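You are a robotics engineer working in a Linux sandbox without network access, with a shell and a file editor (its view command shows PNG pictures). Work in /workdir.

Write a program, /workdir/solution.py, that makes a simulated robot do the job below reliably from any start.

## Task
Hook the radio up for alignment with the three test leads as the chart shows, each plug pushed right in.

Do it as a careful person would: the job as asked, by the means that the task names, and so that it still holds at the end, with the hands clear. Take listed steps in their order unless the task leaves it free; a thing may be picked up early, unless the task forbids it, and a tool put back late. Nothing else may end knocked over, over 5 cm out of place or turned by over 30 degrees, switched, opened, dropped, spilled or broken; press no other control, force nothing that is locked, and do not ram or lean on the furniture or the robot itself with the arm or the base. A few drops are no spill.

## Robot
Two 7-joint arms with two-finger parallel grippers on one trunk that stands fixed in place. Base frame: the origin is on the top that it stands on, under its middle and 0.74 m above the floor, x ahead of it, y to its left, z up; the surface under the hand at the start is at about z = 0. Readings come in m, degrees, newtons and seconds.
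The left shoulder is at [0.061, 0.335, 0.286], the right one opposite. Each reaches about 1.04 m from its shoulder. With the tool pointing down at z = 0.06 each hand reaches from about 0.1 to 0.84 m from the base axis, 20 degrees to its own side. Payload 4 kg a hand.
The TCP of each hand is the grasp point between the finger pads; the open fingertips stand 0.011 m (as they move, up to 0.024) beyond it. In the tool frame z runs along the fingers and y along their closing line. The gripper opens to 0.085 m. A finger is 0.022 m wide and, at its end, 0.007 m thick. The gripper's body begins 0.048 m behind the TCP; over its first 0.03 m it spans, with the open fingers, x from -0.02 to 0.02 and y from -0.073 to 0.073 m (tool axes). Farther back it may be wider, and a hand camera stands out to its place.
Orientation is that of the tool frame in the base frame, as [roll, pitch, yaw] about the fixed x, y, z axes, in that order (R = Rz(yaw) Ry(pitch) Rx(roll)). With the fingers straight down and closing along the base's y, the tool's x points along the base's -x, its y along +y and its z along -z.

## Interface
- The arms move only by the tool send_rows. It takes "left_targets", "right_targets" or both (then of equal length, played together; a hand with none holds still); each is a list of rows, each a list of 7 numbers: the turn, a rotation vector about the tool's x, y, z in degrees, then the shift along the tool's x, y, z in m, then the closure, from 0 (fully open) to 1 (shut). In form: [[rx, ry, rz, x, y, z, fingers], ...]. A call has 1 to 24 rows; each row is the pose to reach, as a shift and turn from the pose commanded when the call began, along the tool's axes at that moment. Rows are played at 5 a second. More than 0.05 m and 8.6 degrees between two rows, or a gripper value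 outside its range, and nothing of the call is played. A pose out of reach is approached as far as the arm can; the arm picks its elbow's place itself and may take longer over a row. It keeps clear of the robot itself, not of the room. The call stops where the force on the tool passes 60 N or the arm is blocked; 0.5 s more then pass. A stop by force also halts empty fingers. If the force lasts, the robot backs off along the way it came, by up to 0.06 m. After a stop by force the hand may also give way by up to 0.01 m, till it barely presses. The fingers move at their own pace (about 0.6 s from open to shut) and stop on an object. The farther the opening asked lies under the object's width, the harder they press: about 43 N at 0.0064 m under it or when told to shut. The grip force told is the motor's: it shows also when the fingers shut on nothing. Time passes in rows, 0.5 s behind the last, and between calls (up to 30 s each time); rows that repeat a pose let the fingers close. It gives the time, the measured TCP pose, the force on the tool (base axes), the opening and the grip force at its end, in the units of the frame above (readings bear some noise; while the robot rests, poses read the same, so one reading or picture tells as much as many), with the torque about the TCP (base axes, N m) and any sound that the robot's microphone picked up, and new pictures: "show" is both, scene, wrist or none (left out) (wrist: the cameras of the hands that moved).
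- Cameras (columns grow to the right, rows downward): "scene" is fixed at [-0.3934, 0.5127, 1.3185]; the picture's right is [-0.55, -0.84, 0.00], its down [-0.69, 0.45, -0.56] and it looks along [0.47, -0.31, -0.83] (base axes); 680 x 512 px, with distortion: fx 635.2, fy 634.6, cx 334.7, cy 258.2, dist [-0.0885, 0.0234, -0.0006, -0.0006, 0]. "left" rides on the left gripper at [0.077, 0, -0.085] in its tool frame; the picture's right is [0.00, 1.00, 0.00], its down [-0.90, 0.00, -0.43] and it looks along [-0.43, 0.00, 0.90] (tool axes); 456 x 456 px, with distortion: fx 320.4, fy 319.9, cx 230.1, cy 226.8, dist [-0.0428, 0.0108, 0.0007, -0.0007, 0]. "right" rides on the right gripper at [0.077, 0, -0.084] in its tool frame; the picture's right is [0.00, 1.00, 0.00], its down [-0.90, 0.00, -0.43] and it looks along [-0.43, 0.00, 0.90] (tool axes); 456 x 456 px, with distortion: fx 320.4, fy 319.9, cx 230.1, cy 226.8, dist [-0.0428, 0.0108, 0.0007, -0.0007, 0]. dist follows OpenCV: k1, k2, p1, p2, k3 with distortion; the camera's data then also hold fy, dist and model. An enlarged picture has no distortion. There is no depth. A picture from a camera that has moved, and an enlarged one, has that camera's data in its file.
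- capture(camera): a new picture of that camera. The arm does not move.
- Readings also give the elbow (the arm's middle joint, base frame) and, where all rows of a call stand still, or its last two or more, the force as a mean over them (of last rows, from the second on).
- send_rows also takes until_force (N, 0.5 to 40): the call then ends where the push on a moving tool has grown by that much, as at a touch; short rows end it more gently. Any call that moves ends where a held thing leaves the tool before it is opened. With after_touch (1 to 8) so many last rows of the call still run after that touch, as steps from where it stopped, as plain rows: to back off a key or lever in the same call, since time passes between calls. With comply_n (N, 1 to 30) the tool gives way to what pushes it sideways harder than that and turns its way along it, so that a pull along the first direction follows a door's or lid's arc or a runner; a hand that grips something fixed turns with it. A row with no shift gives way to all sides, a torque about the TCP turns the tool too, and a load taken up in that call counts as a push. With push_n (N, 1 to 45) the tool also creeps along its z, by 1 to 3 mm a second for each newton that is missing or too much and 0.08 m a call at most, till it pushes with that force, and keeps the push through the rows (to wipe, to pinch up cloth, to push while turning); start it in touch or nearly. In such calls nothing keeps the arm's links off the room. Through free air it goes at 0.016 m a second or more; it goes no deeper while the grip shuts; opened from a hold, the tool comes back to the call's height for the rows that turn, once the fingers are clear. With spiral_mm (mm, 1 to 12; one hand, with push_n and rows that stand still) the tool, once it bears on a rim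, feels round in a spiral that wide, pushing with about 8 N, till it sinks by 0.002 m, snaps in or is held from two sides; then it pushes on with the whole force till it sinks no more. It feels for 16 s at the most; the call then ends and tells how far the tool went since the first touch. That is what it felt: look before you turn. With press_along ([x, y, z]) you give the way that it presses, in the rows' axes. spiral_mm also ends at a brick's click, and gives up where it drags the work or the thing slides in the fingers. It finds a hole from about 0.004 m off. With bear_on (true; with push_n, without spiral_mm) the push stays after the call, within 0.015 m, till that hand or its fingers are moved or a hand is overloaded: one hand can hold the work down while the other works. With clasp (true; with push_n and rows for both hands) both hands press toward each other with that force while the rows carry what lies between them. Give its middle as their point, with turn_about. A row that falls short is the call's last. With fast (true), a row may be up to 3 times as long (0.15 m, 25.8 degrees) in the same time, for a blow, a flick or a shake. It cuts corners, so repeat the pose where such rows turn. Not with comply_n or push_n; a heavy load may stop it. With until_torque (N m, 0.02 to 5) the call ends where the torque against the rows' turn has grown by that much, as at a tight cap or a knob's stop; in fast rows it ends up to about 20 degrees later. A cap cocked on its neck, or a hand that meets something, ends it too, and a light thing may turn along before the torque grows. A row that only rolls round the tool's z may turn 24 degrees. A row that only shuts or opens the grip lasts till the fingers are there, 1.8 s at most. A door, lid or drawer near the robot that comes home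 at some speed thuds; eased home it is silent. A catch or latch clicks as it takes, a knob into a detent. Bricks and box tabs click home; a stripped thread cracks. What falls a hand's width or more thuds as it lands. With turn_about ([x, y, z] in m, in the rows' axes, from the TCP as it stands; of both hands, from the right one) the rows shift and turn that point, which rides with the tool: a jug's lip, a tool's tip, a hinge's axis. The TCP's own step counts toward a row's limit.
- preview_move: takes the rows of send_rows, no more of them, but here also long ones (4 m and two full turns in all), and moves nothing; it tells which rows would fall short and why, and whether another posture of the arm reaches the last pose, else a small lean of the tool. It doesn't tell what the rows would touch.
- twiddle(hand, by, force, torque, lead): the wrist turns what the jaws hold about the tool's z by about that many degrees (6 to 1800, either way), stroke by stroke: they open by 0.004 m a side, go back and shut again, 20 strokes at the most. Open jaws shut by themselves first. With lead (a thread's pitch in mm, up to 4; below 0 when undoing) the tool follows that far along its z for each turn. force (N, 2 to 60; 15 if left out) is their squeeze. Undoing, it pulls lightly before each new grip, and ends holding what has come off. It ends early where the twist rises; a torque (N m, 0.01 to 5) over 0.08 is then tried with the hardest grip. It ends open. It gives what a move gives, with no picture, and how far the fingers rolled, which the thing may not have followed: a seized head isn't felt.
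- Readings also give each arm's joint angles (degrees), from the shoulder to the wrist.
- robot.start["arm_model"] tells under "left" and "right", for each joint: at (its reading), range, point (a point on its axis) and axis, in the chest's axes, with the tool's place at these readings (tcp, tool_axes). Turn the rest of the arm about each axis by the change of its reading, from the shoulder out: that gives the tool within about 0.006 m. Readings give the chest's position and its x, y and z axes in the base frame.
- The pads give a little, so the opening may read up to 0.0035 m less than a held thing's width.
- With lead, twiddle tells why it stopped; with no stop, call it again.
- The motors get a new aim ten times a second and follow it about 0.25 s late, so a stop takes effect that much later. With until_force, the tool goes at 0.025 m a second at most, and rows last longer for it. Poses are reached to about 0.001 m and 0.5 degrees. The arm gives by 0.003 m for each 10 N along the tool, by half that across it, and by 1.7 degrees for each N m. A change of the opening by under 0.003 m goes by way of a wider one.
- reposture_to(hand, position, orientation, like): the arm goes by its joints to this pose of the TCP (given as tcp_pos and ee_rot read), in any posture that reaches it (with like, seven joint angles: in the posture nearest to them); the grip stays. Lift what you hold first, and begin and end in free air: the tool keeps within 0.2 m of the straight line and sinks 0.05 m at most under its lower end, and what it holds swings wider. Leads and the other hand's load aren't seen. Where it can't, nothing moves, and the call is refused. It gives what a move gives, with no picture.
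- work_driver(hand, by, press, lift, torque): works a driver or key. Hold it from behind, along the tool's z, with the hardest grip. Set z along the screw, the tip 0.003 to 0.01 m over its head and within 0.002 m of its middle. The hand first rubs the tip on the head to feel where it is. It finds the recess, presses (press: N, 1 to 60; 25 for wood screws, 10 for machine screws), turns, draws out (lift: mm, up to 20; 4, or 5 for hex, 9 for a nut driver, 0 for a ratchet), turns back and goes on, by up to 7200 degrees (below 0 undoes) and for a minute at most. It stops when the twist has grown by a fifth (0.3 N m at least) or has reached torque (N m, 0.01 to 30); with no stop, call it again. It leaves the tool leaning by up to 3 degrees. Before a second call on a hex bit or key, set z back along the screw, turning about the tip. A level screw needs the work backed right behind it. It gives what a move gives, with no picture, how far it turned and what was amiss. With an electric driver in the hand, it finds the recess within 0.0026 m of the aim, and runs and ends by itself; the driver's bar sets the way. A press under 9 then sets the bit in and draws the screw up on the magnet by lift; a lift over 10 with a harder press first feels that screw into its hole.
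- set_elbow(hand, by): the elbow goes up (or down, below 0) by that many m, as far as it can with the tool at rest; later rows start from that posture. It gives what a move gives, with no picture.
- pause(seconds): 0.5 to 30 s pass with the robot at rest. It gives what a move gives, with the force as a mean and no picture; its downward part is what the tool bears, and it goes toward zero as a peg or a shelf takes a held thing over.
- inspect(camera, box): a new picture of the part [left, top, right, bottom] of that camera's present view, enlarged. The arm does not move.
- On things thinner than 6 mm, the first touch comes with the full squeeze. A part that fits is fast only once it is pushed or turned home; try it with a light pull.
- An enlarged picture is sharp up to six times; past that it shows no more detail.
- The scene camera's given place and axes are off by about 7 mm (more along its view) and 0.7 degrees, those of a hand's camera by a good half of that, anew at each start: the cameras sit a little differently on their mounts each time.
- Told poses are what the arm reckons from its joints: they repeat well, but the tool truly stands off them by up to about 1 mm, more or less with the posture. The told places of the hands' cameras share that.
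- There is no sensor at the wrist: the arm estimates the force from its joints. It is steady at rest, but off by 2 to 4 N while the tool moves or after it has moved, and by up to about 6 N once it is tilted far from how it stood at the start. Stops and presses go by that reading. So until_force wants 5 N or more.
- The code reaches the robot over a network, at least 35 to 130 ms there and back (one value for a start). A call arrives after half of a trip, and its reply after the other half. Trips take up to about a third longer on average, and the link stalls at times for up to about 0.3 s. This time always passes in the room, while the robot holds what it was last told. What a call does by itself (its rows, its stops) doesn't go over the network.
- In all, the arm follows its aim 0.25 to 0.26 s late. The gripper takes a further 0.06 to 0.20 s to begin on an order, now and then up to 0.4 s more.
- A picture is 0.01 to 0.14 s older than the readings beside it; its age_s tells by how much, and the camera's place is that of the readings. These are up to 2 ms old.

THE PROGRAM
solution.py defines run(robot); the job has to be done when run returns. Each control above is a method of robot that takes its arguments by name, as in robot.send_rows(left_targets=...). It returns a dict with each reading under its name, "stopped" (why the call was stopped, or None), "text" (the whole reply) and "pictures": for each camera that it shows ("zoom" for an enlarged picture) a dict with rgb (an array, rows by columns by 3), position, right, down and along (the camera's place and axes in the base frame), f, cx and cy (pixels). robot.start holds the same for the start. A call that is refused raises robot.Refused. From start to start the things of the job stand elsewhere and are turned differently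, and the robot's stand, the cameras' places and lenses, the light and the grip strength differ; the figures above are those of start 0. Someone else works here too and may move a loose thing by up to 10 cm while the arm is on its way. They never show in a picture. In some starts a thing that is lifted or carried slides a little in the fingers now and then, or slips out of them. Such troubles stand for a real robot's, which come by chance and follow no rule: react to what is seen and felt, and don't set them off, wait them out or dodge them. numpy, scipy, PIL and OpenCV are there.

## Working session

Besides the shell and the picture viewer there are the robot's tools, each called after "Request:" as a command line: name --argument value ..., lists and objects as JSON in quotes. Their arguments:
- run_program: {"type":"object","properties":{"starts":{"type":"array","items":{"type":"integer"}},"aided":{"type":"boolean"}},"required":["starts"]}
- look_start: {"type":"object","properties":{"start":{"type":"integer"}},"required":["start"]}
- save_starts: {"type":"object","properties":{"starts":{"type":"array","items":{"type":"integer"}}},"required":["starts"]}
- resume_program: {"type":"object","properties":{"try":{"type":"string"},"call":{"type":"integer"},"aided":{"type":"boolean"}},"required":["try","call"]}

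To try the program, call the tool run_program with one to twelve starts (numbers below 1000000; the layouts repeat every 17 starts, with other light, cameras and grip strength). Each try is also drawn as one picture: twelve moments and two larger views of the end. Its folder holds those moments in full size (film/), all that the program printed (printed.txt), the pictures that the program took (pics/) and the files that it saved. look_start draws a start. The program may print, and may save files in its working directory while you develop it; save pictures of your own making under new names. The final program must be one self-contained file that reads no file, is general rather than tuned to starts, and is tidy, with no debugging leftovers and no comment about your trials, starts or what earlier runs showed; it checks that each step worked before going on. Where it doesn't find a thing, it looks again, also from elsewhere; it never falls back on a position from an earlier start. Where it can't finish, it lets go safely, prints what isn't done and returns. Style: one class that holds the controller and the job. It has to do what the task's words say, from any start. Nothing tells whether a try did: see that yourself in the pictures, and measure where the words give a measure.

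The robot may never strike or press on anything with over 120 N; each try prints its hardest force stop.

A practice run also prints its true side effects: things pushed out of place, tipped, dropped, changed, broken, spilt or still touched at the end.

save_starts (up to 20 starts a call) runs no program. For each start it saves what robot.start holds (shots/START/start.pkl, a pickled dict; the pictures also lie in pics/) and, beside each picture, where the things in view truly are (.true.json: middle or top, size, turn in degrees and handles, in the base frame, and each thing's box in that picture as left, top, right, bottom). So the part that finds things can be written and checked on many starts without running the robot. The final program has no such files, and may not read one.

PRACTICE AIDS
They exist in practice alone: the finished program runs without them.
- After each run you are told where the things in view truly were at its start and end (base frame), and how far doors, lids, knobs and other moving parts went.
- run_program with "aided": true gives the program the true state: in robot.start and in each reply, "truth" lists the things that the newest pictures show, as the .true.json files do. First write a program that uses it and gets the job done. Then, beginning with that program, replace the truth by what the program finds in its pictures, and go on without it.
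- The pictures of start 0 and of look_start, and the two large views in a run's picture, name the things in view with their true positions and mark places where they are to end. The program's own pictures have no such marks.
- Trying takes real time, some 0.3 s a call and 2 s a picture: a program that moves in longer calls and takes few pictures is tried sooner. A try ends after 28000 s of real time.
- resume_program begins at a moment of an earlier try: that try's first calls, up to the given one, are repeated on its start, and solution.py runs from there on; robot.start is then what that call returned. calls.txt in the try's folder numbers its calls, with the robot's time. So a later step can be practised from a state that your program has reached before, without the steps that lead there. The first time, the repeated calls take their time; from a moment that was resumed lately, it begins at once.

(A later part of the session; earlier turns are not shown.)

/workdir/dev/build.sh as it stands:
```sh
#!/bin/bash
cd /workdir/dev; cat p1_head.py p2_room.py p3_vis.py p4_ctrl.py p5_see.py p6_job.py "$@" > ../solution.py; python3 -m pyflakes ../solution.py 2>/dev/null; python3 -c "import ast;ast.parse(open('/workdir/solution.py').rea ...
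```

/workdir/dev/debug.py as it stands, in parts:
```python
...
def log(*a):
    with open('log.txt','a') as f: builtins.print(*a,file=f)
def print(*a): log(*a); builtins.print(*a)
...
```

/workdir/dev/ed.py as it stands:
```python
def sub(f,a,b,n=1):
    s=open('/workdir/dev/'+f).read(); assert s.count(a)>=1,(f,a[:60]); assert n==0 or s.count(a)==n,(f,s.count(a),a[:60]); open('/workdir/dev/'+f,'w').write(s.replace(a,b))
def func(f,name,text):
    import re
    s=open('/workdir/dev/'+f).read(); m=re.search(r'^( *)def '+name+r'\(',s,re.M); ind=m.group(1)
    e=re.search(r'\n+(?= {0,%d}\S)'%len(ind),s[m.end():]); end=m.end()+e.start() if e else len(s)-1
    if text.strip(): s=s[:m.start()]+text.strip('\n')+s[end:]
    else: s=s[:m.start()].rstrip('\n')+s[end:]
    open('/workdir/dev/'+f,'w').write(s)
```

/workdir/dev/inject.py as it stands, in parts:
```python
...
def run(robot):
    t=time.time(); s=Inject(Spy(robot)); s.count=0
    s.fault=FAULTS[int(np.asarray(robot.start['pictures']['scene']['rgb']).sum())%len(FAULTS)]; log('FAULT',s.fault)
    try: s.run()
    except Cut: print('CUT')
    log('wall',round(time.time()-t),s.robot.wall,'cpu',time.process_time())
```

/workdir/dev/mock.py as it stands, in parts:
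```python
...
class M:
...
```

Request:
run_program --starts '[18005,301,302,303,304,305,306,307,309,310,312,314]' --aided true

```text
start 18005: the program crashed; ended at 19 s after 4 calls; force stops 0; side effects: none; picture: runs/023_start18005/film.png
truly, at the start (base frame, m): red test lead middle [0.288, 0.581, 0.003]; red plug middle [0.195, 0.624, 0.007], turned -120.0 degrees; red plug middle [0.167, 0.576, 0.007], turned -120.0 degrees; yellow test lead middle [0.434, 0.533, 0.003]; yellow plug middle [0.308, 0.546, 0.007], turned -84.0 degrees; yellow plug middle [0.314, 0.492, 0.007], turned -84.0 degrees; blue test lead middle [0.29, -0.384, 0.003]; blue plug middle [0.167, -0.415, 0.007], turned -64.0 degrees; blue plug middle [0.192, -0.464, 0.007], turned -64.0 degrees; hook-up chart middle [0.444, 0.036, 0.133], turned -91.0 degrees; output meter middle [0.23, -0.052, 0.046], turned -90.0 degrees; portable radio middle [0.23, 0.143, 0.046], turned -90.0 degrees; test board middle [0.23, 0.055, 0.006], turned -90.0 degrees; test speaker middle [0.23, -0.222, 0.04], turned -90.0 degrees
truly, at the end (base frame, m): red test lead middle [0.288, 0.581, 0.003]; red plug middle [0.195, 0.624, 0.007], turned -120.0 degrees; red plug middle [0.167, 0.576, 0.007], turned -120.0 degrees; yellow test lead middle [0.434, 0.533, 0.003]; yellow plug middle [0.308, 0.546, 0.007], turned -84.0 degrees; yellow plug middle [0.314, 0.492, 0.007], turned -84.0 degrees; blue test lead middle [0.29, -0.384, 0.003]; blue plug middle [0.167, -0.415, 0.007], turned -64.0 degrees; blue plug middle [0.192, -0.464, 0.007], turned -64.0 degrees; hook-up chart middle [0.444, 0.036, 0.133], turned -91.0 degrees; output meter middle [0.23, -0.052, 0.046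], turned -90.0 degrees; portable radio middle [0.23, 0.143, 0.046], turned -90.0 degrees; test board middle [0.23, 0.055, 0.006], turned -90.0 degrees; signal generator middle [0.23, 0.323, 0.046], turned -90.0 degrees; test speaker middle [0.23, -0.222, 0.04], turned -90.0 degrees
Traceback (most recent call last):
  File "solution.py", line 1591, in run
    try: s.run()
         ~~~~~^^
  File "solution.py", line 1485, in run
    self.survey()
    ~~~~~~~~~~~^^
  File "solution.py", line 961, in survey
    self.travel(hand, [self.view_goal(hand, target, slanted_axes(-UP, heading(SIDE[hand] * (way - less)), lean),
    ~~~~~~~~~~~^^^^^^^^^^^^^^^^^^^^^^^^^^^^^^^^^^^^^^^^^^^^^^^^^^^^^^^^^^^^^^^^^^^^^^^^^^^^^^^^^^^^^^^^^^^^^^^^^
  File "solution.py", line 1572, in travel
    if s.fault and s.colour==s.order[s.fault[0]]:
                             ^^^^^^^
AttributeError: 'Inject' object has no attribute 'order'

start 301: the program crashed; ended at 4 s after 1 calls; force stops 0; side effects: none; picture: runs/023_start301/film.png
truly, at the start (base frame, m): red test lead middle [0.236, 0.251, 0.003]; red plug middle [0.121, 0.273, 0.007], turned -87.0 degrees; red plug middle [0.124, 0.218, 0.007], turned -87.0 degrees; yellow test lead middle [0.452, 0.242, 0.003]; yellow plug middle [0.353, 0.32, 0.007], turned -115.0 degrees; yellow plug middle [0.329, 0.27, 0.007], turned -115.0 degrees; blue test lead middle [0.382, -0.614, 0.003]; blue plug middle [0.26, -0.648, 0.007], turned -62.0 degrees; blue plug middle [0.286, -0.697, 0.007], turned -62.0 degrees; hook-up chart middle [0.435, -0.148, 0.133], turned -93.0 degrees; test speaker middle [0.225, -0.473, 0.04], turned -90.0 degrees; signal generator middle [0.222, 0.072, 0.046], turned -90.0 degrees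; portable radio middle [0.223, -0.108, 0.046], turned -90.0 degrees
truly, at the end (base frame, m): red test lead middle [0.236, 0.251, 0.003]; red plug middle [0.121, 0.273, 0.007], turned -87.0 degrees; red plug middle [0.124, 0.218, 0.007], turned -87.0 degrees; yellow test lead middle [0.452, 0.242, 0.003]; yellow plug middle [0.353, 0.32, 0.007], turned -115.0 degrees; yellow plug middle [0.329, 0.27, 0.007], turned -115.0 degrees; blue test lead middle [0.382, -0.614, 0.003]; blue plug middle [0.26, -0.648, 0.007], turned -62.0 degrees; blue plug middle [0.286, -0.697, 0.007], turned -62.0 degrees; signal generator middle [0.222, 0.072, 0.046], turned -90.0 degrees; test speaker middle [0.225, -0.473, 0.04], turned -90.0 degrees
Traceback (most recent call last):
  File "solution.py", line 1591, in run
    try: s.run()
         ~~~~~^^
  File "solution.py", line 1485, in run
    self.survey()
    ~~~~~~~~~~~^^
  File "solution.py", line 961, in survey
    self.travel(hand, [self.view_goal(hand, target, slanted_axes(-UP, heading(SIDE[hand] * (way - less)), lean),
    ~~~~~~~~~~~^^^^^^^^^^^^^^^^^^^^^^^^^^^^^^^^^^^^^^^^^^^^^^^^^^^^^^^^^^^^^^^^^^^^^^^^^^^^^^^^^^^^^^^^^^^^^^^^^
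  File "solution.py", line 1572, in travel
    if s.fault and s.colour==s.order[s.fault[0]]:
                             ^^^^^^^
AttributeError: 'Inject' object has no attribute 'order'

start 302: the program crashed; ended at 19 s after 4 calls; force stops 0; side effects: none; picture: runs/023_start302/film.png
truly, at the start (base frame, m): red test lead middle [0.351, 0.512, 0.003]; red plug middle [0.275, 0.601, 0.007], turned -125.0 degrees; red plug middle [0.243, 0.556, 0.007], turned -125.0 degrees; yellow test lead middle [0.371, 0.406, 0.003]; yellow plug middle [0.263, 0.472, 0.007], turned -109.0 degrees; yellow plug middle [0.245, 0.42, 0.007], turned -109.0 degrees; blue test lead middle [0.314, -0.448, 0.003]; blue plug middle [0.215, -0.528, 0.007], turned -64.0 degrees; signal generator middle [0.223, 0.263, 0.046], turned -89.0 degrees; test speaker middle [0.232, -0.282, 0.04], turned -89.0 degrees
truly, at the end (base frame, m): red test lead middle [0.351, 0.512, 0.003]; red plug middle [0.275, 0.601, 0.007], turned -125.0 degrees; red plug middle [0.243, 0.556, 0.007], turned -125.0 degrees; yellow test lead middle [0.371, 0.406, 0.003]; yellow plug middle [0.263, 0.472, 0.007], turned -109.0 degrees; yellow plug middle [0.245, 0.42, 0.007], turned -109.0 degrees; blue test lead middle [0.314, -0.448, 0.003]; blue plug middle [0.215, -0.528, 0.007], turned -64.0 degrees; signal generator middle [0.223, 0.263, 0.046], turned -89.0 degrees; portable radio middle [0.226, 0.083, 0.046], turned -89.0 degrees; hook-up chart middle [0.448, 0.008, 0.133], turned -91.0 degrees; test board middle [0.228, -0.005, 0.006], turned -89.0 degrees; test speaker middle [0.232, -0.282, 0.04], turned -89.0 degrees
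Traceback (most recent call last):
  File "solution.py", line 1591, in run
    try: s.run()
         ~~~~~^^
  File "solution.py", line 1485, in run
    self.survey()
    ~~~~~~~~~~~^^
  File "solution.py", line 961, in survey
    self.travel(hand, [self.view_goal(hand, target, slanted_axes(-UP, heading(SIDE[hand] * (way - less)), lean),
    ~~~~~~~~~~~^^^^^^^^^^^^^^^^^^^^^^^^^^^^^^^^^^^^^^^^^^^^^^^^^^^^^^^^^^^^^^^^^^^^^^^^^^^^^^^^^^^^^^^^^^^^^^^^^
  File "solution.py", line 1572, in travel
    if s.fault and s.colour==s.order[s.fault[0]]:
                             ^^^^^^^
AttributeError: 'Inject' object has no attribute 'order'

start 303: the program crashed; ended at 2 s after 1 calls; force stops 0; side effects: none; picture: runs/023_start303/film.png
truly, at the start (base frame, m): red test lead middle [0.392, 0.42, 0.003]; red plug middle [0.316, 0.508, 0.007], turned -125.0 degrees; red plug middle [0.284, 0.463, 0.007], turned -125.0 degrees; yellow test lead middle [0.382, 0.291, 0.003]; yellow plug middle [0.286, 0.374, 0.007], turned -118.0 degrees; yellow plug middle [0.26, 0.325, 0.007], turned -118.0 degrees; blue test lead middle [0.25, -0.517, 0.003]; blue plug middle [0.135, -0.568, 0.007], turned -54.0 degrees; blue plug middle [0.167, -0.613, 0.007], turned -54.0 degrees; signal generator middle [0.227, 0.182, 0.046], turned -90.0 degrees; hook-up chart middle [0.448, -0.015, 0.133], turned -97.0 degrees; portable radio middle [0.226, 0.002, 0.046], turned -90.0 degrees; test speaker middle [0.224, -0.363, 0.04], turned -90.0 degrees
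truly, at the end (base frame, m): red test lead middle [0.392, 0.42, 0.003]; red plug middle [0.316, 0.508, 0.007], turned -125.0 degrees; red plug middle [0.284, 0.463, 0.007], turned -125.0 degrees; yellow test lead middle [0.382, 0.291, 0.003]; yellow plug middle [0.286, 0.374, 0.007], turned -118.0 degrees; yellow plug middle [0.26, 0.325, 0.007], turned -118.0 degrees; blue test lead middle [0.25, -0.517, 0.003]; blue plug middle [0.135, -0.568, 0.007], turned -54.0 degrees; blue plug middle [0.167, -0.613, 0.007], turned -54.0 degrees; signal generator middle [0.227, 0.182, 0.046], turned -90.0 degrees; portable radio middle [0.226, 0.002, 0.046], turned -90.0 degrees; test speaker middle [0.224, -0.363, 0.04], turned -90.0 degrees; hook-up chart middle [0.448, -0.015, 0.133], turned -97.0 degrees
Traceback (most recent call last):
  File "solution.py", line 1591, in run
    try: s.run()
         ~~~~~^^
  File "solution.py", line 1485, in run
    self.survey()
    ~~~~~~~~~~~^^
  File "solution.py", line 961, in survey
    self.travel(hand, [self.view_goal(hand, target, slanted_axes(-UP, heading(SIDE[hand] * (way - less)), lean),
    ~~~~~~~~~~~^^^^^^^^^^^^^^^^^^^^^^^^^^^^^^^^^^^^^^^^^^^^^^^^^^^^^^^^^^^^^^^^^^^^^^^^^^^^^^^^^^^^^^^^^^^^^^^^^
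  File "solution.py", line 1572, in travel
    if s.fault and s.colour==s.order[s.fault[0]]:
                             ^^^^^^^
AttributeError: 'Inject' object has no attribute 'order'

start 304: the program crashed; ended at 3 s after 1 calls; force stops 0; side effects: none; picture: runs/023_start304/film.png
truly, at the start (base frame, m): red test lead middle [0.349, 0.456, 0.003]; red plug middle [0.247, 0.511, 0.007], turned -105.0 degrees; red plug middle [0.233, 0.458, 0.007], turned -105.0 degrees; yellow test lead middle [0.401, 0.316, 0.003]; yellow plug middle [0.299, 0.392, 0.007], turned -114.0 degrees; yellow plug middle [0.277, 0.342, 0.007], turned -114.0 degrees; blue test lead middle [0.458, -0.63, 0.003]; blue plug middle [0.361, -0.55, 0.007], turned -117.0 degrees; blue plug middle [0.336, -0.599, 0.007], turned -117.0 degrees; hook-up chart middle [0.449, -0.078, 0.133], turned -93.0 degrees; signal generator middle [0.237, 0.181, 0.046], turned -90.0 degrees; output meter middle [0.235, -0.194, 0.046], turned -90.0 degrees; portable radio middle [0.236, 0.001, 0.046], turned -90.0 degrees; test board middle [0.236, -0.087, 0.006], turned -90.0 degrees; test speaker middle [0.235, -0.364, 0.04], turned -90.0 degrees
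truly, at the end (base frame, m): red test lead middle [0.349, 0.456, 0.003]; red plug middle [0.247, 0.511, 0.007], turned -105.0 degrees; red plug middle [0.233, 0.458, 0.007], turned -105.0 degrees; yellow test lead middle [0.401, 0.316, 0.003]; yellow plug middle [0.299, 0.392, 0.007], turned -114.0 degrees; yellow plug middle [0.277, 0.342, 0.007], turned -114.0 degrees; blue test lead middle [0.458, -0.63, 0.003]; blue plug middle [0.361, -0.55, 0.007], turned -117.0 degrees; blue plug middle [0.336, -0.599, 0.007], turned -117.0 degrees; hook-up chart middle [0.449, -0.078, 0.133], turned -93.0 degrees; signal generator middle [0.237, 0.181, 0.046], turned -90.0 degrees; output meter middle [0.235, -0.194, 0.046], turned -90.0 degrees; portable radio middle [0.236, 0.001, 0.046], turned -90.0 degrees; test board middle [0.236, -0.087, 0.006], turned -90.0 degrees; test speaker middle [0.235, -0.364, 0.04], turned -90.0 degrees
Traceback (most recent call last):
  File "solution.py", line 1591, in run
    try: s.run()
         ~~~~~^^
  File "solution.py", line 1485, in run
    self.survey()
    ~~~~~~~~~~~^^
  File "solution.py", line 961, in survey
    self.travel(hand, [self.view_goal(hand, target, slanted_axes(-UP, heading(SIDE[hand] * (way - less)), lean),
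    ~~~~~~~~~~~^^^^^^^^^^^^^^^^^^^^^^^^^^^^^^^^^^^^^^^^^^^^^^^^^^^^^^^^^^^^^^^^^^^^^^^^^^^^^^^^^^^^^^^^^^^^^^^^^
  File "solution.py", line 1572, in travel
    if s.fault and s.colour==s.order[s.fault[0]]:
                             ^^^^^^^
AttributeError: 'Inject' object has no attribute 'order'

start 305: the program crashed; ended at 4 s after 1 calls; force stops 0; side effects: none; picture: runs/023_start305/film.png
truly, at the start (base frame, m): red test lead middle [0.437, 0.514, 0.003]; red plug middle [0.321, 0.519, 0.007], turned -79.0 degrees; red plug middle [0.331, 0.466, 0.007], turned -79.0 degrees; yellow test lead middle [0.496, 0.331, 0.003]; yellow plug middle [0.395, 0.408, 0.007], turned -115.0 degrees; yellow plug middle [0.372, 0.359, 0.007], turned -115.0 degrees; blue test lead middle [0.294, -0.619, 0.003]; blue plug middle [0.194, -0.542, 0.007], turned -115.0 degrees; blue plug middle [0.17, -0.592, 0.007], turned -115.0 degrees; signal generator middle [0.225, 0.186, 0.046], turned -90.0 degrees; hook-up chart middle [0.453, -0.021, 0.133], turned -85.0 degrees; test speaker middle [0.223, -0.359, 0.04], turned -90.0 degrees
truly, at the end (base frame, m): red test lead middle [0.437, 0.514, 0.003]; red plug middle [0.321, 0.519, 0.007], turned -79.0 degrees; red plug middle [0.331, 0.466, 0.007], turned -79.0 degrees; yellow test lead middle [0.496, 0.331, 0.003]; yellow plug middle [0.395, 0.408, 0.007], turned -115.0 degrees; yellow plug middle [0.372, 0.359, 0.007], turned -115.0 degrees; blue test lead middle [0.294, -0.619, 0.003]; blue plug middle [0.194, -0.542, 0.007], turned -115.0 degrees; blue plug middle [0.17, -0.592, 0.007], turned -115.0 degrees; signal generator middle [0.225, 0.186, 0.046], turned -90.0 degrees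; portable radio middle [0.224, 0.006, 0.046], turned -90.0 degrees; test speaker middle [0.223, -0.359, 0.04], turned -90.0 degrees
Traceback (most recent call last):
  File "solution.py", line 1591, in run
    try: s.run()
         ~~~~~^^
  File "solution.py", line 1485, in run
    self.survey()
    ~~~~~~~~~~~^^
  File "solution.py", line 961, in survey
    self.travel(hand, [self.view_goal(hand, target, slanted_axes(-UP, heading(SIDE[hand] * (way - less)), lean),
    ~~~~~~~~~~~^^^^^^^^^^^^^^^^^^^^^^^^^^^^^^^^^^^^^^^^^^^^^^^^^^^^^^^^^^^^^^^^^^^^^^^^^^^^^^^^^^^^^^^^^^^^^^^^^
  File "solution.py", line 1572, in travel
    if s.fault and s.colour==s.order[s.fault[0]]:
                             ^^^^^^^
AttributeError: 'Inject' object has no attribute 'order'

start 306: the program crashed; ended at 3 s after 1 calls; force stops 0; side effects: none; picture: runs/023_start306/film.png
truly, at the start (base frame, m): red test lead middle [0.27, 0.414, 0.003]; red plug middle [0.16, 0.415, 0.007], turned -88.0 degrees; red plug middle [0.162, 0.36, 0.007], turned -88.0 degrees; yellow test lead middle [0.376, 0.29, 0.003]; yellow plug middle [0.282, 0.374, 0.007], turned -120.0 degrees; yellow plug middle [0.254, 0.326, 0.007], turned -119.0 degrees; blue test lead middle [0.402, -0.556, 0.003]; blue plug middle [0.279, -0.527, 0.007], turned -91.0 degrees; blue plug middle [0.278, -0.582, 0.007], turned -91.0 degrees; hook-up chart middle [0.446, -0.091, 0.133], turned -89.0 degrees; signal generator middle [0.239, 0.155, 0.046], turned -91.0 degrees; output meter middle [0.229, -0.22, 0.046], turned -91.0 degrees; portable radio middle [0.234, -0.025, 0.046], turned -91.0 degrees; test board middle [0.232, -0.113, 0.006], turned -91.0 degrees; test speaker middle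 [0.225, -0.39, 0.04], turned -91.0 degrees
truly, at the end (base frame, m): red test lead middle [0.27, 0.414, 0.003]; red plug middle [0.16, 0.415, 0.007], turned -88.0 degrees; red plug middle [0.162, 0.36, 0.007], turned -88.0 degrees; yellow test lead middle [0.376, 0.29, 0.003]; yellow plug middle [0.282, 0.374, 0.007], turned -120.0 degrees; yellow plug middle [0.254, 0.326, 0.007], turned -119.0 degrees; blue test lead middle [0.402, -0.556, 0.003]; blue plug middle [0.279, -0.527, 0.007], turned -91.0 degrees; blue plug middle [0.278, -0.582, 0.007], turned -91.0 degrees; hook-up chart middle [0.446, -0.091, 0.133], turned -89.0 degrees; portable radio middle [0.234, -0.025, 0.046], turned -91.0 degrees; test board middle [0.232, -0.113, 0.006], turned -91.0 degrees; signal generator middle [0.239, 0.155, 0.046], turned -91.0 degrees; test speaker middle [0.225, -0.39, 0.04], turned -91.0 degrees
Traceback (most recent call last):
  File "solution.py", line 1591, in run
    try: s.run()
         ~~~~~^^
  File "solution.py", line 1485, in run
    self.survey()
    ~~~~~~~~~~~^^
  File "solution.py", line 961, in survey
    self.travel(hand, [self.view_goal(hand, target, slanted_axes(-UP, heading(SIDE[hand] * (way - less)), lean),
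    ~~~~~~~~~~~^^^^^^^^^^^^^^^^^^^^^^^^^^^^^^^^^^^^^^^^^^^^^^^^^^^^^^^^^^^^^^^^^^^^^^^^^^^^^^^^^^^^^^^^^^^^^^^^^
  File "solution.py", line 1572, in travel
    if s.fault and s.colour==s.order[s.fault[0]]:
                             ^^^^^^^
AttributeError: 'Inject' object has no attribute 'order'

start 307: the program crashed; ended at 5 s after 1 calls; force stops 0; side effects: none; picture: runs/023_start307/film.png
truly, at the start (base frame, m): red test lead middle [0.378, 0.461, 0.003]; red plug middle [0.264, 0.485, 0.007], turned -89.0 degrees; red plug middle [0.266, 0.43, 0.007], turned -89.0 degrees; yellow test lead middle [0.473, 0.406, 0.003]; yellow plug middle [0.347, 0.419, 0.007], turned -85.0 degrees; yellow plug middle [0.353, 0.365, 0.007], turned -83.0 degrees; blue test lead middle [0.246, -0.508, 0.003]; blue plug middle [0.117, -0.516, 0.007], turned -63.0 degrees; blue plug middle [0.142, -0.565, 0.007], turned -63.0 degrees; test speaker middle [0.225, -0.4, 0.04], turned -90.0 degrees; signal generator middle [0.222, 0.145, 0.046], turned -90.0 degrees
truly, at the end (base frame, m): red test lead middle [0.378, 0.461, 0.003]; red plug middle [0.264, 0.485, 0.007], turned -89.0 degrees; red plug middle [0.266, 0.43, 0.007], turned -89.0 degrees; yellow test lead middle [0.473, 0.406, 0.003]; yellow plug middle [0.347, 0.419, 0.007], turned -85.0 degrees; yellow plug middle [0.353, 0.365, 0.007], turned -83.0 degrees; blue test lead middle [0.246, -0.508, 0.003]; blue plug middle [0.117, -0.516, 0.007], turned -63.0 degrees; blue plug middle [0.142, -0.565, 0.007], turned -63.0 degrees; signal generator middle [0.222, 0.145, 0.046], turned -90.0 degrees; test speaker middle [0.225, -0.4, 0.04], turned -90.0 degrees; portable radio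 middle [0.223, -0.035, 0.046], turned -90.0 degrees
Traceback (most recent call last):
  File "solution.py", line 1591, in run
    try: s.run()
         ~~~~~^^
  File "solution.py", line 1485, in run
    self.survey()
    ~~~~~~~~~~~^^
  File "solution.py", line 961, in survey
    self.travel(hand, [self.view_goal(hand, target, slanted_axes(-UP, heading(SIDE[hand] * (way - less)), lean),
    ~~~~~~~~~~~^^^^^^^^^^^^^^^^^^^^^^^^^^^^^^^^^^^^^^^^^^^^^^^^^^^^^^^^^^^^^^^^^^^^^^^^^^^^^^^^^^^^^^^^^^^^^^^^^
  File "solution.py", line 1572, in travel
    if s.fault and s.colour==s.order[s.fault[0]]:
                             ^^^^^^^
AttributeError: 'Inject' object has no attribute 'order'

start 309: the program crashed; ended at 19 s after 4 calls; force stops 0; side effects: none; picture: runs/023_start309/film.png
truly, at the start (base frame, m): red test lead middle [0.361, 0.56, 0.004]; red plug middle [0.251, 0.603, 0.007], turned -102.0 degrees; red plug middle [0.248, 0.554, 0.007], turned -102.0 degrees; yellow test lead middle [0.273, 0.562, 0.003]; yellow plug middle [0.152, 0.526, 0.007], turned -61.0 degrees; yellow plug middle [0.179, 0.478, 0.007], turned -61.0 degrees; blue test lead middle [0.467, -0.418, 0.003]; blue plug middle [0.343, -0.44, 0.007], turned -68.0 degrees; blue plug middle [0.363, -0.49, 0.007], turned -68.0 degrees; hook-up chart middle [0.44, 0.069, 0.133], turned -89.0 degrees; portable radio middle [0.229, 0.078, 0.046], turned -91.0 degrees; output meter middle [0.225, -0.117, 0.046], turned -91.0 degrees; test board middle [0.227, -0.01, 0.006], turned -91.0 degrees; folded blue t-shirt middle [0.238, 0.938, 0.029], turned -89.0 degrees
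truly, at the end (base frame, m): red test lead middle [0.361, 0.56, 0.004]; red plug middle [0.251, 0.603, 0.007], turned -102.0 degrees; red plug middle [0.248, 0.554, 0.007], turned -102.0 degrees; yellow test lead middle [0.273, 0.562, 0.003]; yellow plug middle [0.152, 0.526, 0.007], turned -61.0 degrees; yellow plug middle [0.179, 0.478, 0.007], turned -61.0 degrees; blue test lead middle [0.467, -0.418, 0.003]; blue plug middle [0.343, -0.44, 0.007], turned -68.0 degrees; blue plug middle [0.363, -0.49, 0.007], turned -68.0 degrees; hook-up chart middle [0.44, 0.069, 0.133], turned -89.0 degrees; signal generator middle [0.233, 0.258, 0.046], turned -91.0 degrees; portable radio middle [0.229, 0.078, 0.046], turned -91.0 degrees; output meter middle [0.225, -0.117, 0.046], turned -91.0 degrees; test board middle [0.227, -0.01, 0.006], turned -91.0 degrees
Traceback (most recent call last):
  File "solution.py", line 1591, in run
    try: s.run()
         ~~~~~^^
  File "solution.py", line 1485, in run
    self.survey()
    ~~~~~~~~~~~^^
  File "solution.py", line 961, in survey
    self.travel(hand, [self.view_goal(hand, target, slanted_axes(-UP, heading(SIDE[hand] * (way - less)), lean),
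    ~~~~~~~~~~~^^^^^^^^^^^^^^^^^^^^^^^^^^^^^^^^^^^^^^^^^^^^^^^^^^^^^^^^^^^^^^^^^^^^^^^^^^^^^^^^^^^^^^^^^^^^^^^^^
  File "solution.py", line 1572, in travel
    if s.fault and s.colour==s.order[s.fault[0]]:
                             ^^^^^^^
AttributeError: 'Inject' object has no attribute 'order'

start 310: the program crashed; ended at 19 s after 4 calls; force stops 0; side effects: none; picture: runs/023_start310/film.png
truly, at the start (base frame, m): red test lead middle [0.426, 0.591, 0.003]; red plug middle [0.31, 0.602, 0.007], turned -82.0 degrees; red plug middle [0.318, 0.548, 0.007], turned -82.0 degrees; yellow test lead middle [0.454, 0.477, 0.003]; yellow plug middle [0.327, 0.473, 0.007], turned -75.0 degrees; yellow plug middle [0.341, 0.419, 0.007], turned -75.0 degrees; blue test lead middle [0.438, -0.527, 0.003]; blue plug middle [0.33, -0.462, 0.007], turned -108.0 degrees; blue plug middle [0.312, -0.514, 0.007], turned -108.0 degrees; hook-up chart middle [0.444, 0.137, 0.133], turned -91.0 degrees; portable radio middle [0.229, 0.079, 0.046], turned -89.0 degrees; output meter middle [0.231, -0.116, 0.046], turned -89.0 degrees; test board middle [0.23, -0.009, 0.006], turned -89.0 degrees; signal generator middle [0.227, 0.259, 0.046], turned -89.0 degrees; test speaker middle [0.233, -0.286, 0.04], turned -89.0 degrees
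truly, at the end (base frame, m): red test lead middle [0.426, 0.591, 0.003]; red plug middle [0.31, 0.602, 0.007], turned -82.0 degrees; red plug middle [0.318, 0.548, 0.007], turned -82.0 degrees; yellow test lead middle [0.454, 0.477, 0.003]; yellow plug middle [0.327, 0.473, 0.007], turned -75.0 degrees; yellow plug middle [0.341, 0.419, 0.007], turned -75.0 degrees; blue test lead middle [0.438, -0.527, 0.003]; blue plug middle [0.33, -0.462, 0.007], turned -108.0 degrees; blue plug middle [0.312, -0.514, 0.007], turned -108.0 degrees; hook-up chart middle [0.444, 0.137, 0.133], turned -91.0 degrees; portable radio middle [0.229, 0.079, 0.046], turned -89.0 degrees; output meter middle [0.231, -0.116, 0.046], turned -89.0 degrees; test board middle [0.23, -0.009, 0.006], turned -89.0 degrees; signal generator middle [0.227, 0.259, 0.046], turned -89.0 degrees; test speaker middle [0.233, -0.286, 0.04], turned -89.0 degrees
Traceback (most recent call last):
  File "solution.py", line 1591, in run
    try: s.run()
         ~~~~~^^
  File "solution.py", line 1485, in run
    self.survey()
    ~~~~~~~~~~~^^
  File "solution.py", line 961, in survey
    self.travel(hand, [self.view_goal(hand, target, slanted_axes(-UP, heading(SIDE[hand] * (way - less)), lean),
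    ~~~~~~~~~~~^^^^^^^^^^^^^^^^^^^^^^^^^^^^^^^^^^^^^^^^^^^^^^^^^^^^^^^^^^^^^^^^^^^^^^^^^^^^^^^^^^^^^^^^^^^^^^^^^
  File "solution.py", line 1572, in travel
    if s.fault and s.colour==s.order[s.fault[0]]:
                             ^^^^^^^
AttributeError: 'Inject' object has no attribute 'order'

start 312: the program crashed; ended at 19 s after 4 calls; force stops 0; side effects: none; picture: runs/023_start312/film.png
truly, at the start (base frame, m): red test lead middle [0.466, 0.724, 0.003]; red plug middle [0.351, 0.705, 0.007], turned -67.0 degrees; red plug middle [0.372, 0.654, 0.007], turned -67.0 degrees; yellow test lead middle [0.256, 0.616, 0.003]; yellow plug middle [0.129, 0.612, 0.007], turned -76.0 degrees; yellow plug middle [0.143, 0.559, 0.007], turned -76.0 degrees; blue test lead middle [0.29, -0.298, 0.003]; blue plug middle [0.174, -0.349, 0.007], turned -54.0 degrees; blue plug middle [0.207, -0.393, 0.007], turned -54.0 degrees; hook-up chart middle [0.439, 0.123, 0.133], turned -89.0 degrees; output meter middle [0.236, 0.01, 0.046], turned -90.0 degrees; portable radio middle [0.234, 0.205, 0.046], turned -90.0 degrees; test board middle [0.235, 0.117, 0.006], turned -90.0 degrees; test speaker middle [0.237, -0.16, 0.04], turned -90.0 degrees; signal generator middle [0.233, 0.385, 0.046], turned -90.0 degrees
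truly, at the end (base frame, m): red test lead middle [0.466, 0.724, 0.003]; red plug middle [0.351, 0.705, 0.007], turned -67.0 degrees; red plug middle [0.372, 0.654, 0.007], turned -67.0 degrees; yellow test lead middle [0.256, 0.616, 0.003]; yellow plug middle [0.129, 0.612, 0.007], turned -76.0 degrees; yellow plug middle [0.143, 0.559, 0.007], turned -76.0 degrees; blue test lead middle [0.29, -0.298, 0.003]; blue plug middle [0.174, -0.349, 0.007], turned -54.0 degrees; blue plug middle [0.207, -0.393, 0.007], turned -54.0 degrees; hook-up chart middle [0.439, 0.123, 0.133], turned -89.0 degrees; output meter middle [0.236, 0.01, 0.046], turned -90.0 degrees; portable radio middle [0.234, 0.205, 0.046], turned -90.0 degrees; test board middle [0.235, 0.117, 0.006], turned -90.0 degrees; test speaker middle [0.237, -0.16, 0.04], turned -90.0 degrees; signal generator middle [0.233, 0.385, 0.046], turned -90.0 degrees
Traceback (most recent call last):
  File "solution.py", line 1591, in run
    try: s.run()
         ~~~~~^^
  File "solution.py", line 1485, in run
    self.survey()
    ~~~~~~~~~~~^^
  File "solution.py", line 961, in survey
    self.travel(hand, [self.view_goal(hand, target, slanted_axes(-UP, heading(SIDE[hand] * (way - less)), lean),
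    ~~~~~~~~~~~^^^^^^^^^^^^^^^^^^^^^^^^^^^^^^^^^^^^^^^^^^^^^^^^^^^^^^^^^^^^^^^^^^^^^^^^^^^^^^^^^^^^^^^^^^^^^^^^^
  File "solution.py", line 1572, in travel
    if s.fault and s.colour==s.order[s.fault[0]]:
                             ^^^^^^^
AttributeError: 'Inject' object has no attribute 'order'

start 314: the program crashed; ended at 19 s after 4 calls; force stops 0; side effects: none; picture: runs/023_start314/film.png
truly, at the start (base frame, m): red test lead middle [0.433, 0.63, 0.003]; red plug middle [0.335, 0.693, 0.007], turned -109.0 degrees; red plug middle [0.317, 0.641, 0.007], turned -109.0 degrees; yellow test lead middle [0.242, 0.581, 0.003]; yellow plug middle [0.121, 0.618, 0.007], turned -94.0 degrees; yellow plug middle [0.116, 0.563, 0.007], turned -94.0 degrees; blue test lead middle [0.458, -0.373, 0.003]; blue plug middle [0.349, -0.31, 0.007], turned -108.0 degrees; blue plug middle [0.332, -0.362, 0.007], turned -108.0 degrees; hook-up chart middle [0.449, 0.125, 0.133], turned -96.0 degrees; portable radio middle [0.226, 0.165, 0.046], turned -89.0 degrees; output meter middle [0.229, -0.03, 0.046], turned -89.0 degrees; test board middle [0.227, 0.077, 0.006], turned -89.0 degrees; test speaker middle [0.231, -0.2, 0.04], turned -89.0 degrees; signal generator middle [0.223, 0.345, 0.046], turned -89.0 degrees
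truly, at the end (base frame, m): red test lead middle [0.433, 0.63, 0.003]; red plug middle [0.335, 0.693, 0.007], turned -109.0 degrees; red plug middle [0.317, 0.641, 0.007], turned -109.0 degrees; yellow test lead middle [0.242, 0.581, 0.003]; yellow plug middle [0.121, 0.618, 0.007], turned -94.0 degrees; yellow plug middle [0.116, 0.563, 0.007], turned -94.0 degrees; blue test lead middle [0.458, -0.373, 0.003]; blue plug middle [0.349, -0.31, 0.007], turned -108.0 degrees; blue plug middle [0.332, -0.362, 0.007], turned -108.0 degrees; hook-up chart middle [0.449, 0.125, 0.133], turned -96.0 degrees; portable radio middle [0.226, 0.165, 0.046], turned -89.0 degrees; output meter middle [0.229, -0.03, 0.046], turned -89.0 degrees; test board middle [0.227, 0.077, 0.006], turned -89.0 degrees; signal generator middle [0.223, 0.345, 0.046], turned -89.0 degrees; test speaker middle [0.231, -0.2, 0.04], turned -89.0 degrees
Traceback (most recent call last):
  File "solution.py", line 1591, in run
    try: s.run()
         ~~~~~^^
  File "solution.py", line 1485, in run
    self.survey()
    ~~~~~~~~~~~^^
  File "solution.py", line 961, in survey
    self.travel(hand, [self.view_goal(hand, target, slanted_axes(-UP, heading(SIDE[hand] * (way - less)), lean),
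    ~~~~~~~~~~~^^^^^^^^^^^^^^^^^^^^^^^^^^^^^^^^^^^^^^^^^^^^^^^^^^^^^^^^^^^^^^^^^^^^^^^^^^^^^^^^^^^^^^^^^^^^^^^^^
  File "solution.py", line 1572, in travel
    if s.fault and s.colour==s.order[s.fault[0]]:
                             ^^^^^^^
AttributeError: 'Inject' object has no attribute 'order'
```

```bash
cd /workdir/dev && rm -rf ../runs/023_* && python3 - <<'EOF'
exec(open('/workdir/dev/ed.py').read())
sub('inject.py',"if s.fault and s.colour==","if s.fault and s.colour and s.colour==")
for f in ('inject.py','debug.py'):
    sub(f,"    except Cut: print('CUT')\n","    except Cut: print('CUT')\n    except Exception:\n        import traceback; log(traceback.format_exc()); print('CRASH')\n")
EOF
cat > smoke.py <<'EOF'
import sys,os
extra=sys.argv[1:]; sys.argv=['x']; os.chdir('/tmp')
exec(open('/workdir/dev/mock.py').read())
HookUp=K
for f in extra: exec(open('/workdir/dev/'+f).read())
if os.path.exists('log.txt'): os.remove('log.txt')
run(M(3)); os.system("grep -vE '^  #|^ STEP' log.txt | tail -12 | cut -c1-150")
EOF
python3 smoke.py debug.py inject.py; bash build.sh debug.py inject.py
```

```text
FAULT (1, 'withdraw', 1, 'other')
Traceback (most recent call last):
  File "<string>", line 26, in run
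  File "/workdir/solution.py", line 1485, in run
    self.survey()
    ~~~~~~~~~~~^^
  File "<string>", line 37, in survey
TypeError: 'function' object is not iterable

CRASH
wall 0 {} cpu 0.414409716
CRASH
1597 ../solution.py
```

```bash
cd /workdir/dev && sed -i 's/^run(M(3));/m=M(3); Spy.T=m.T; run(m);/' smoke.py && python3 smoke.py debug.py inject.py | tail -12
```

```text
   feel [-0.  -0.1  0. ] [0. 0. 0.]
   push True [-0.1  0.  16. ]
INJECT drop right withdraw
inject withdraw 1 other
   width 0.014
Setback: the thing left the tool.
   push True [-0.1 -0.  16.1]
Not done: yellow plug in SPEAKER, yellow plug in 15 OHM
wall 15 {'send_rows': [68, 0.0], 'reposture_to': [2, 0.0]} cpu 21.824848447
inject withdraw 1 other
Setback: the thing left the tool.
Not done: yellow plug in SPEAKER, yellow plug in 15 OHM
```

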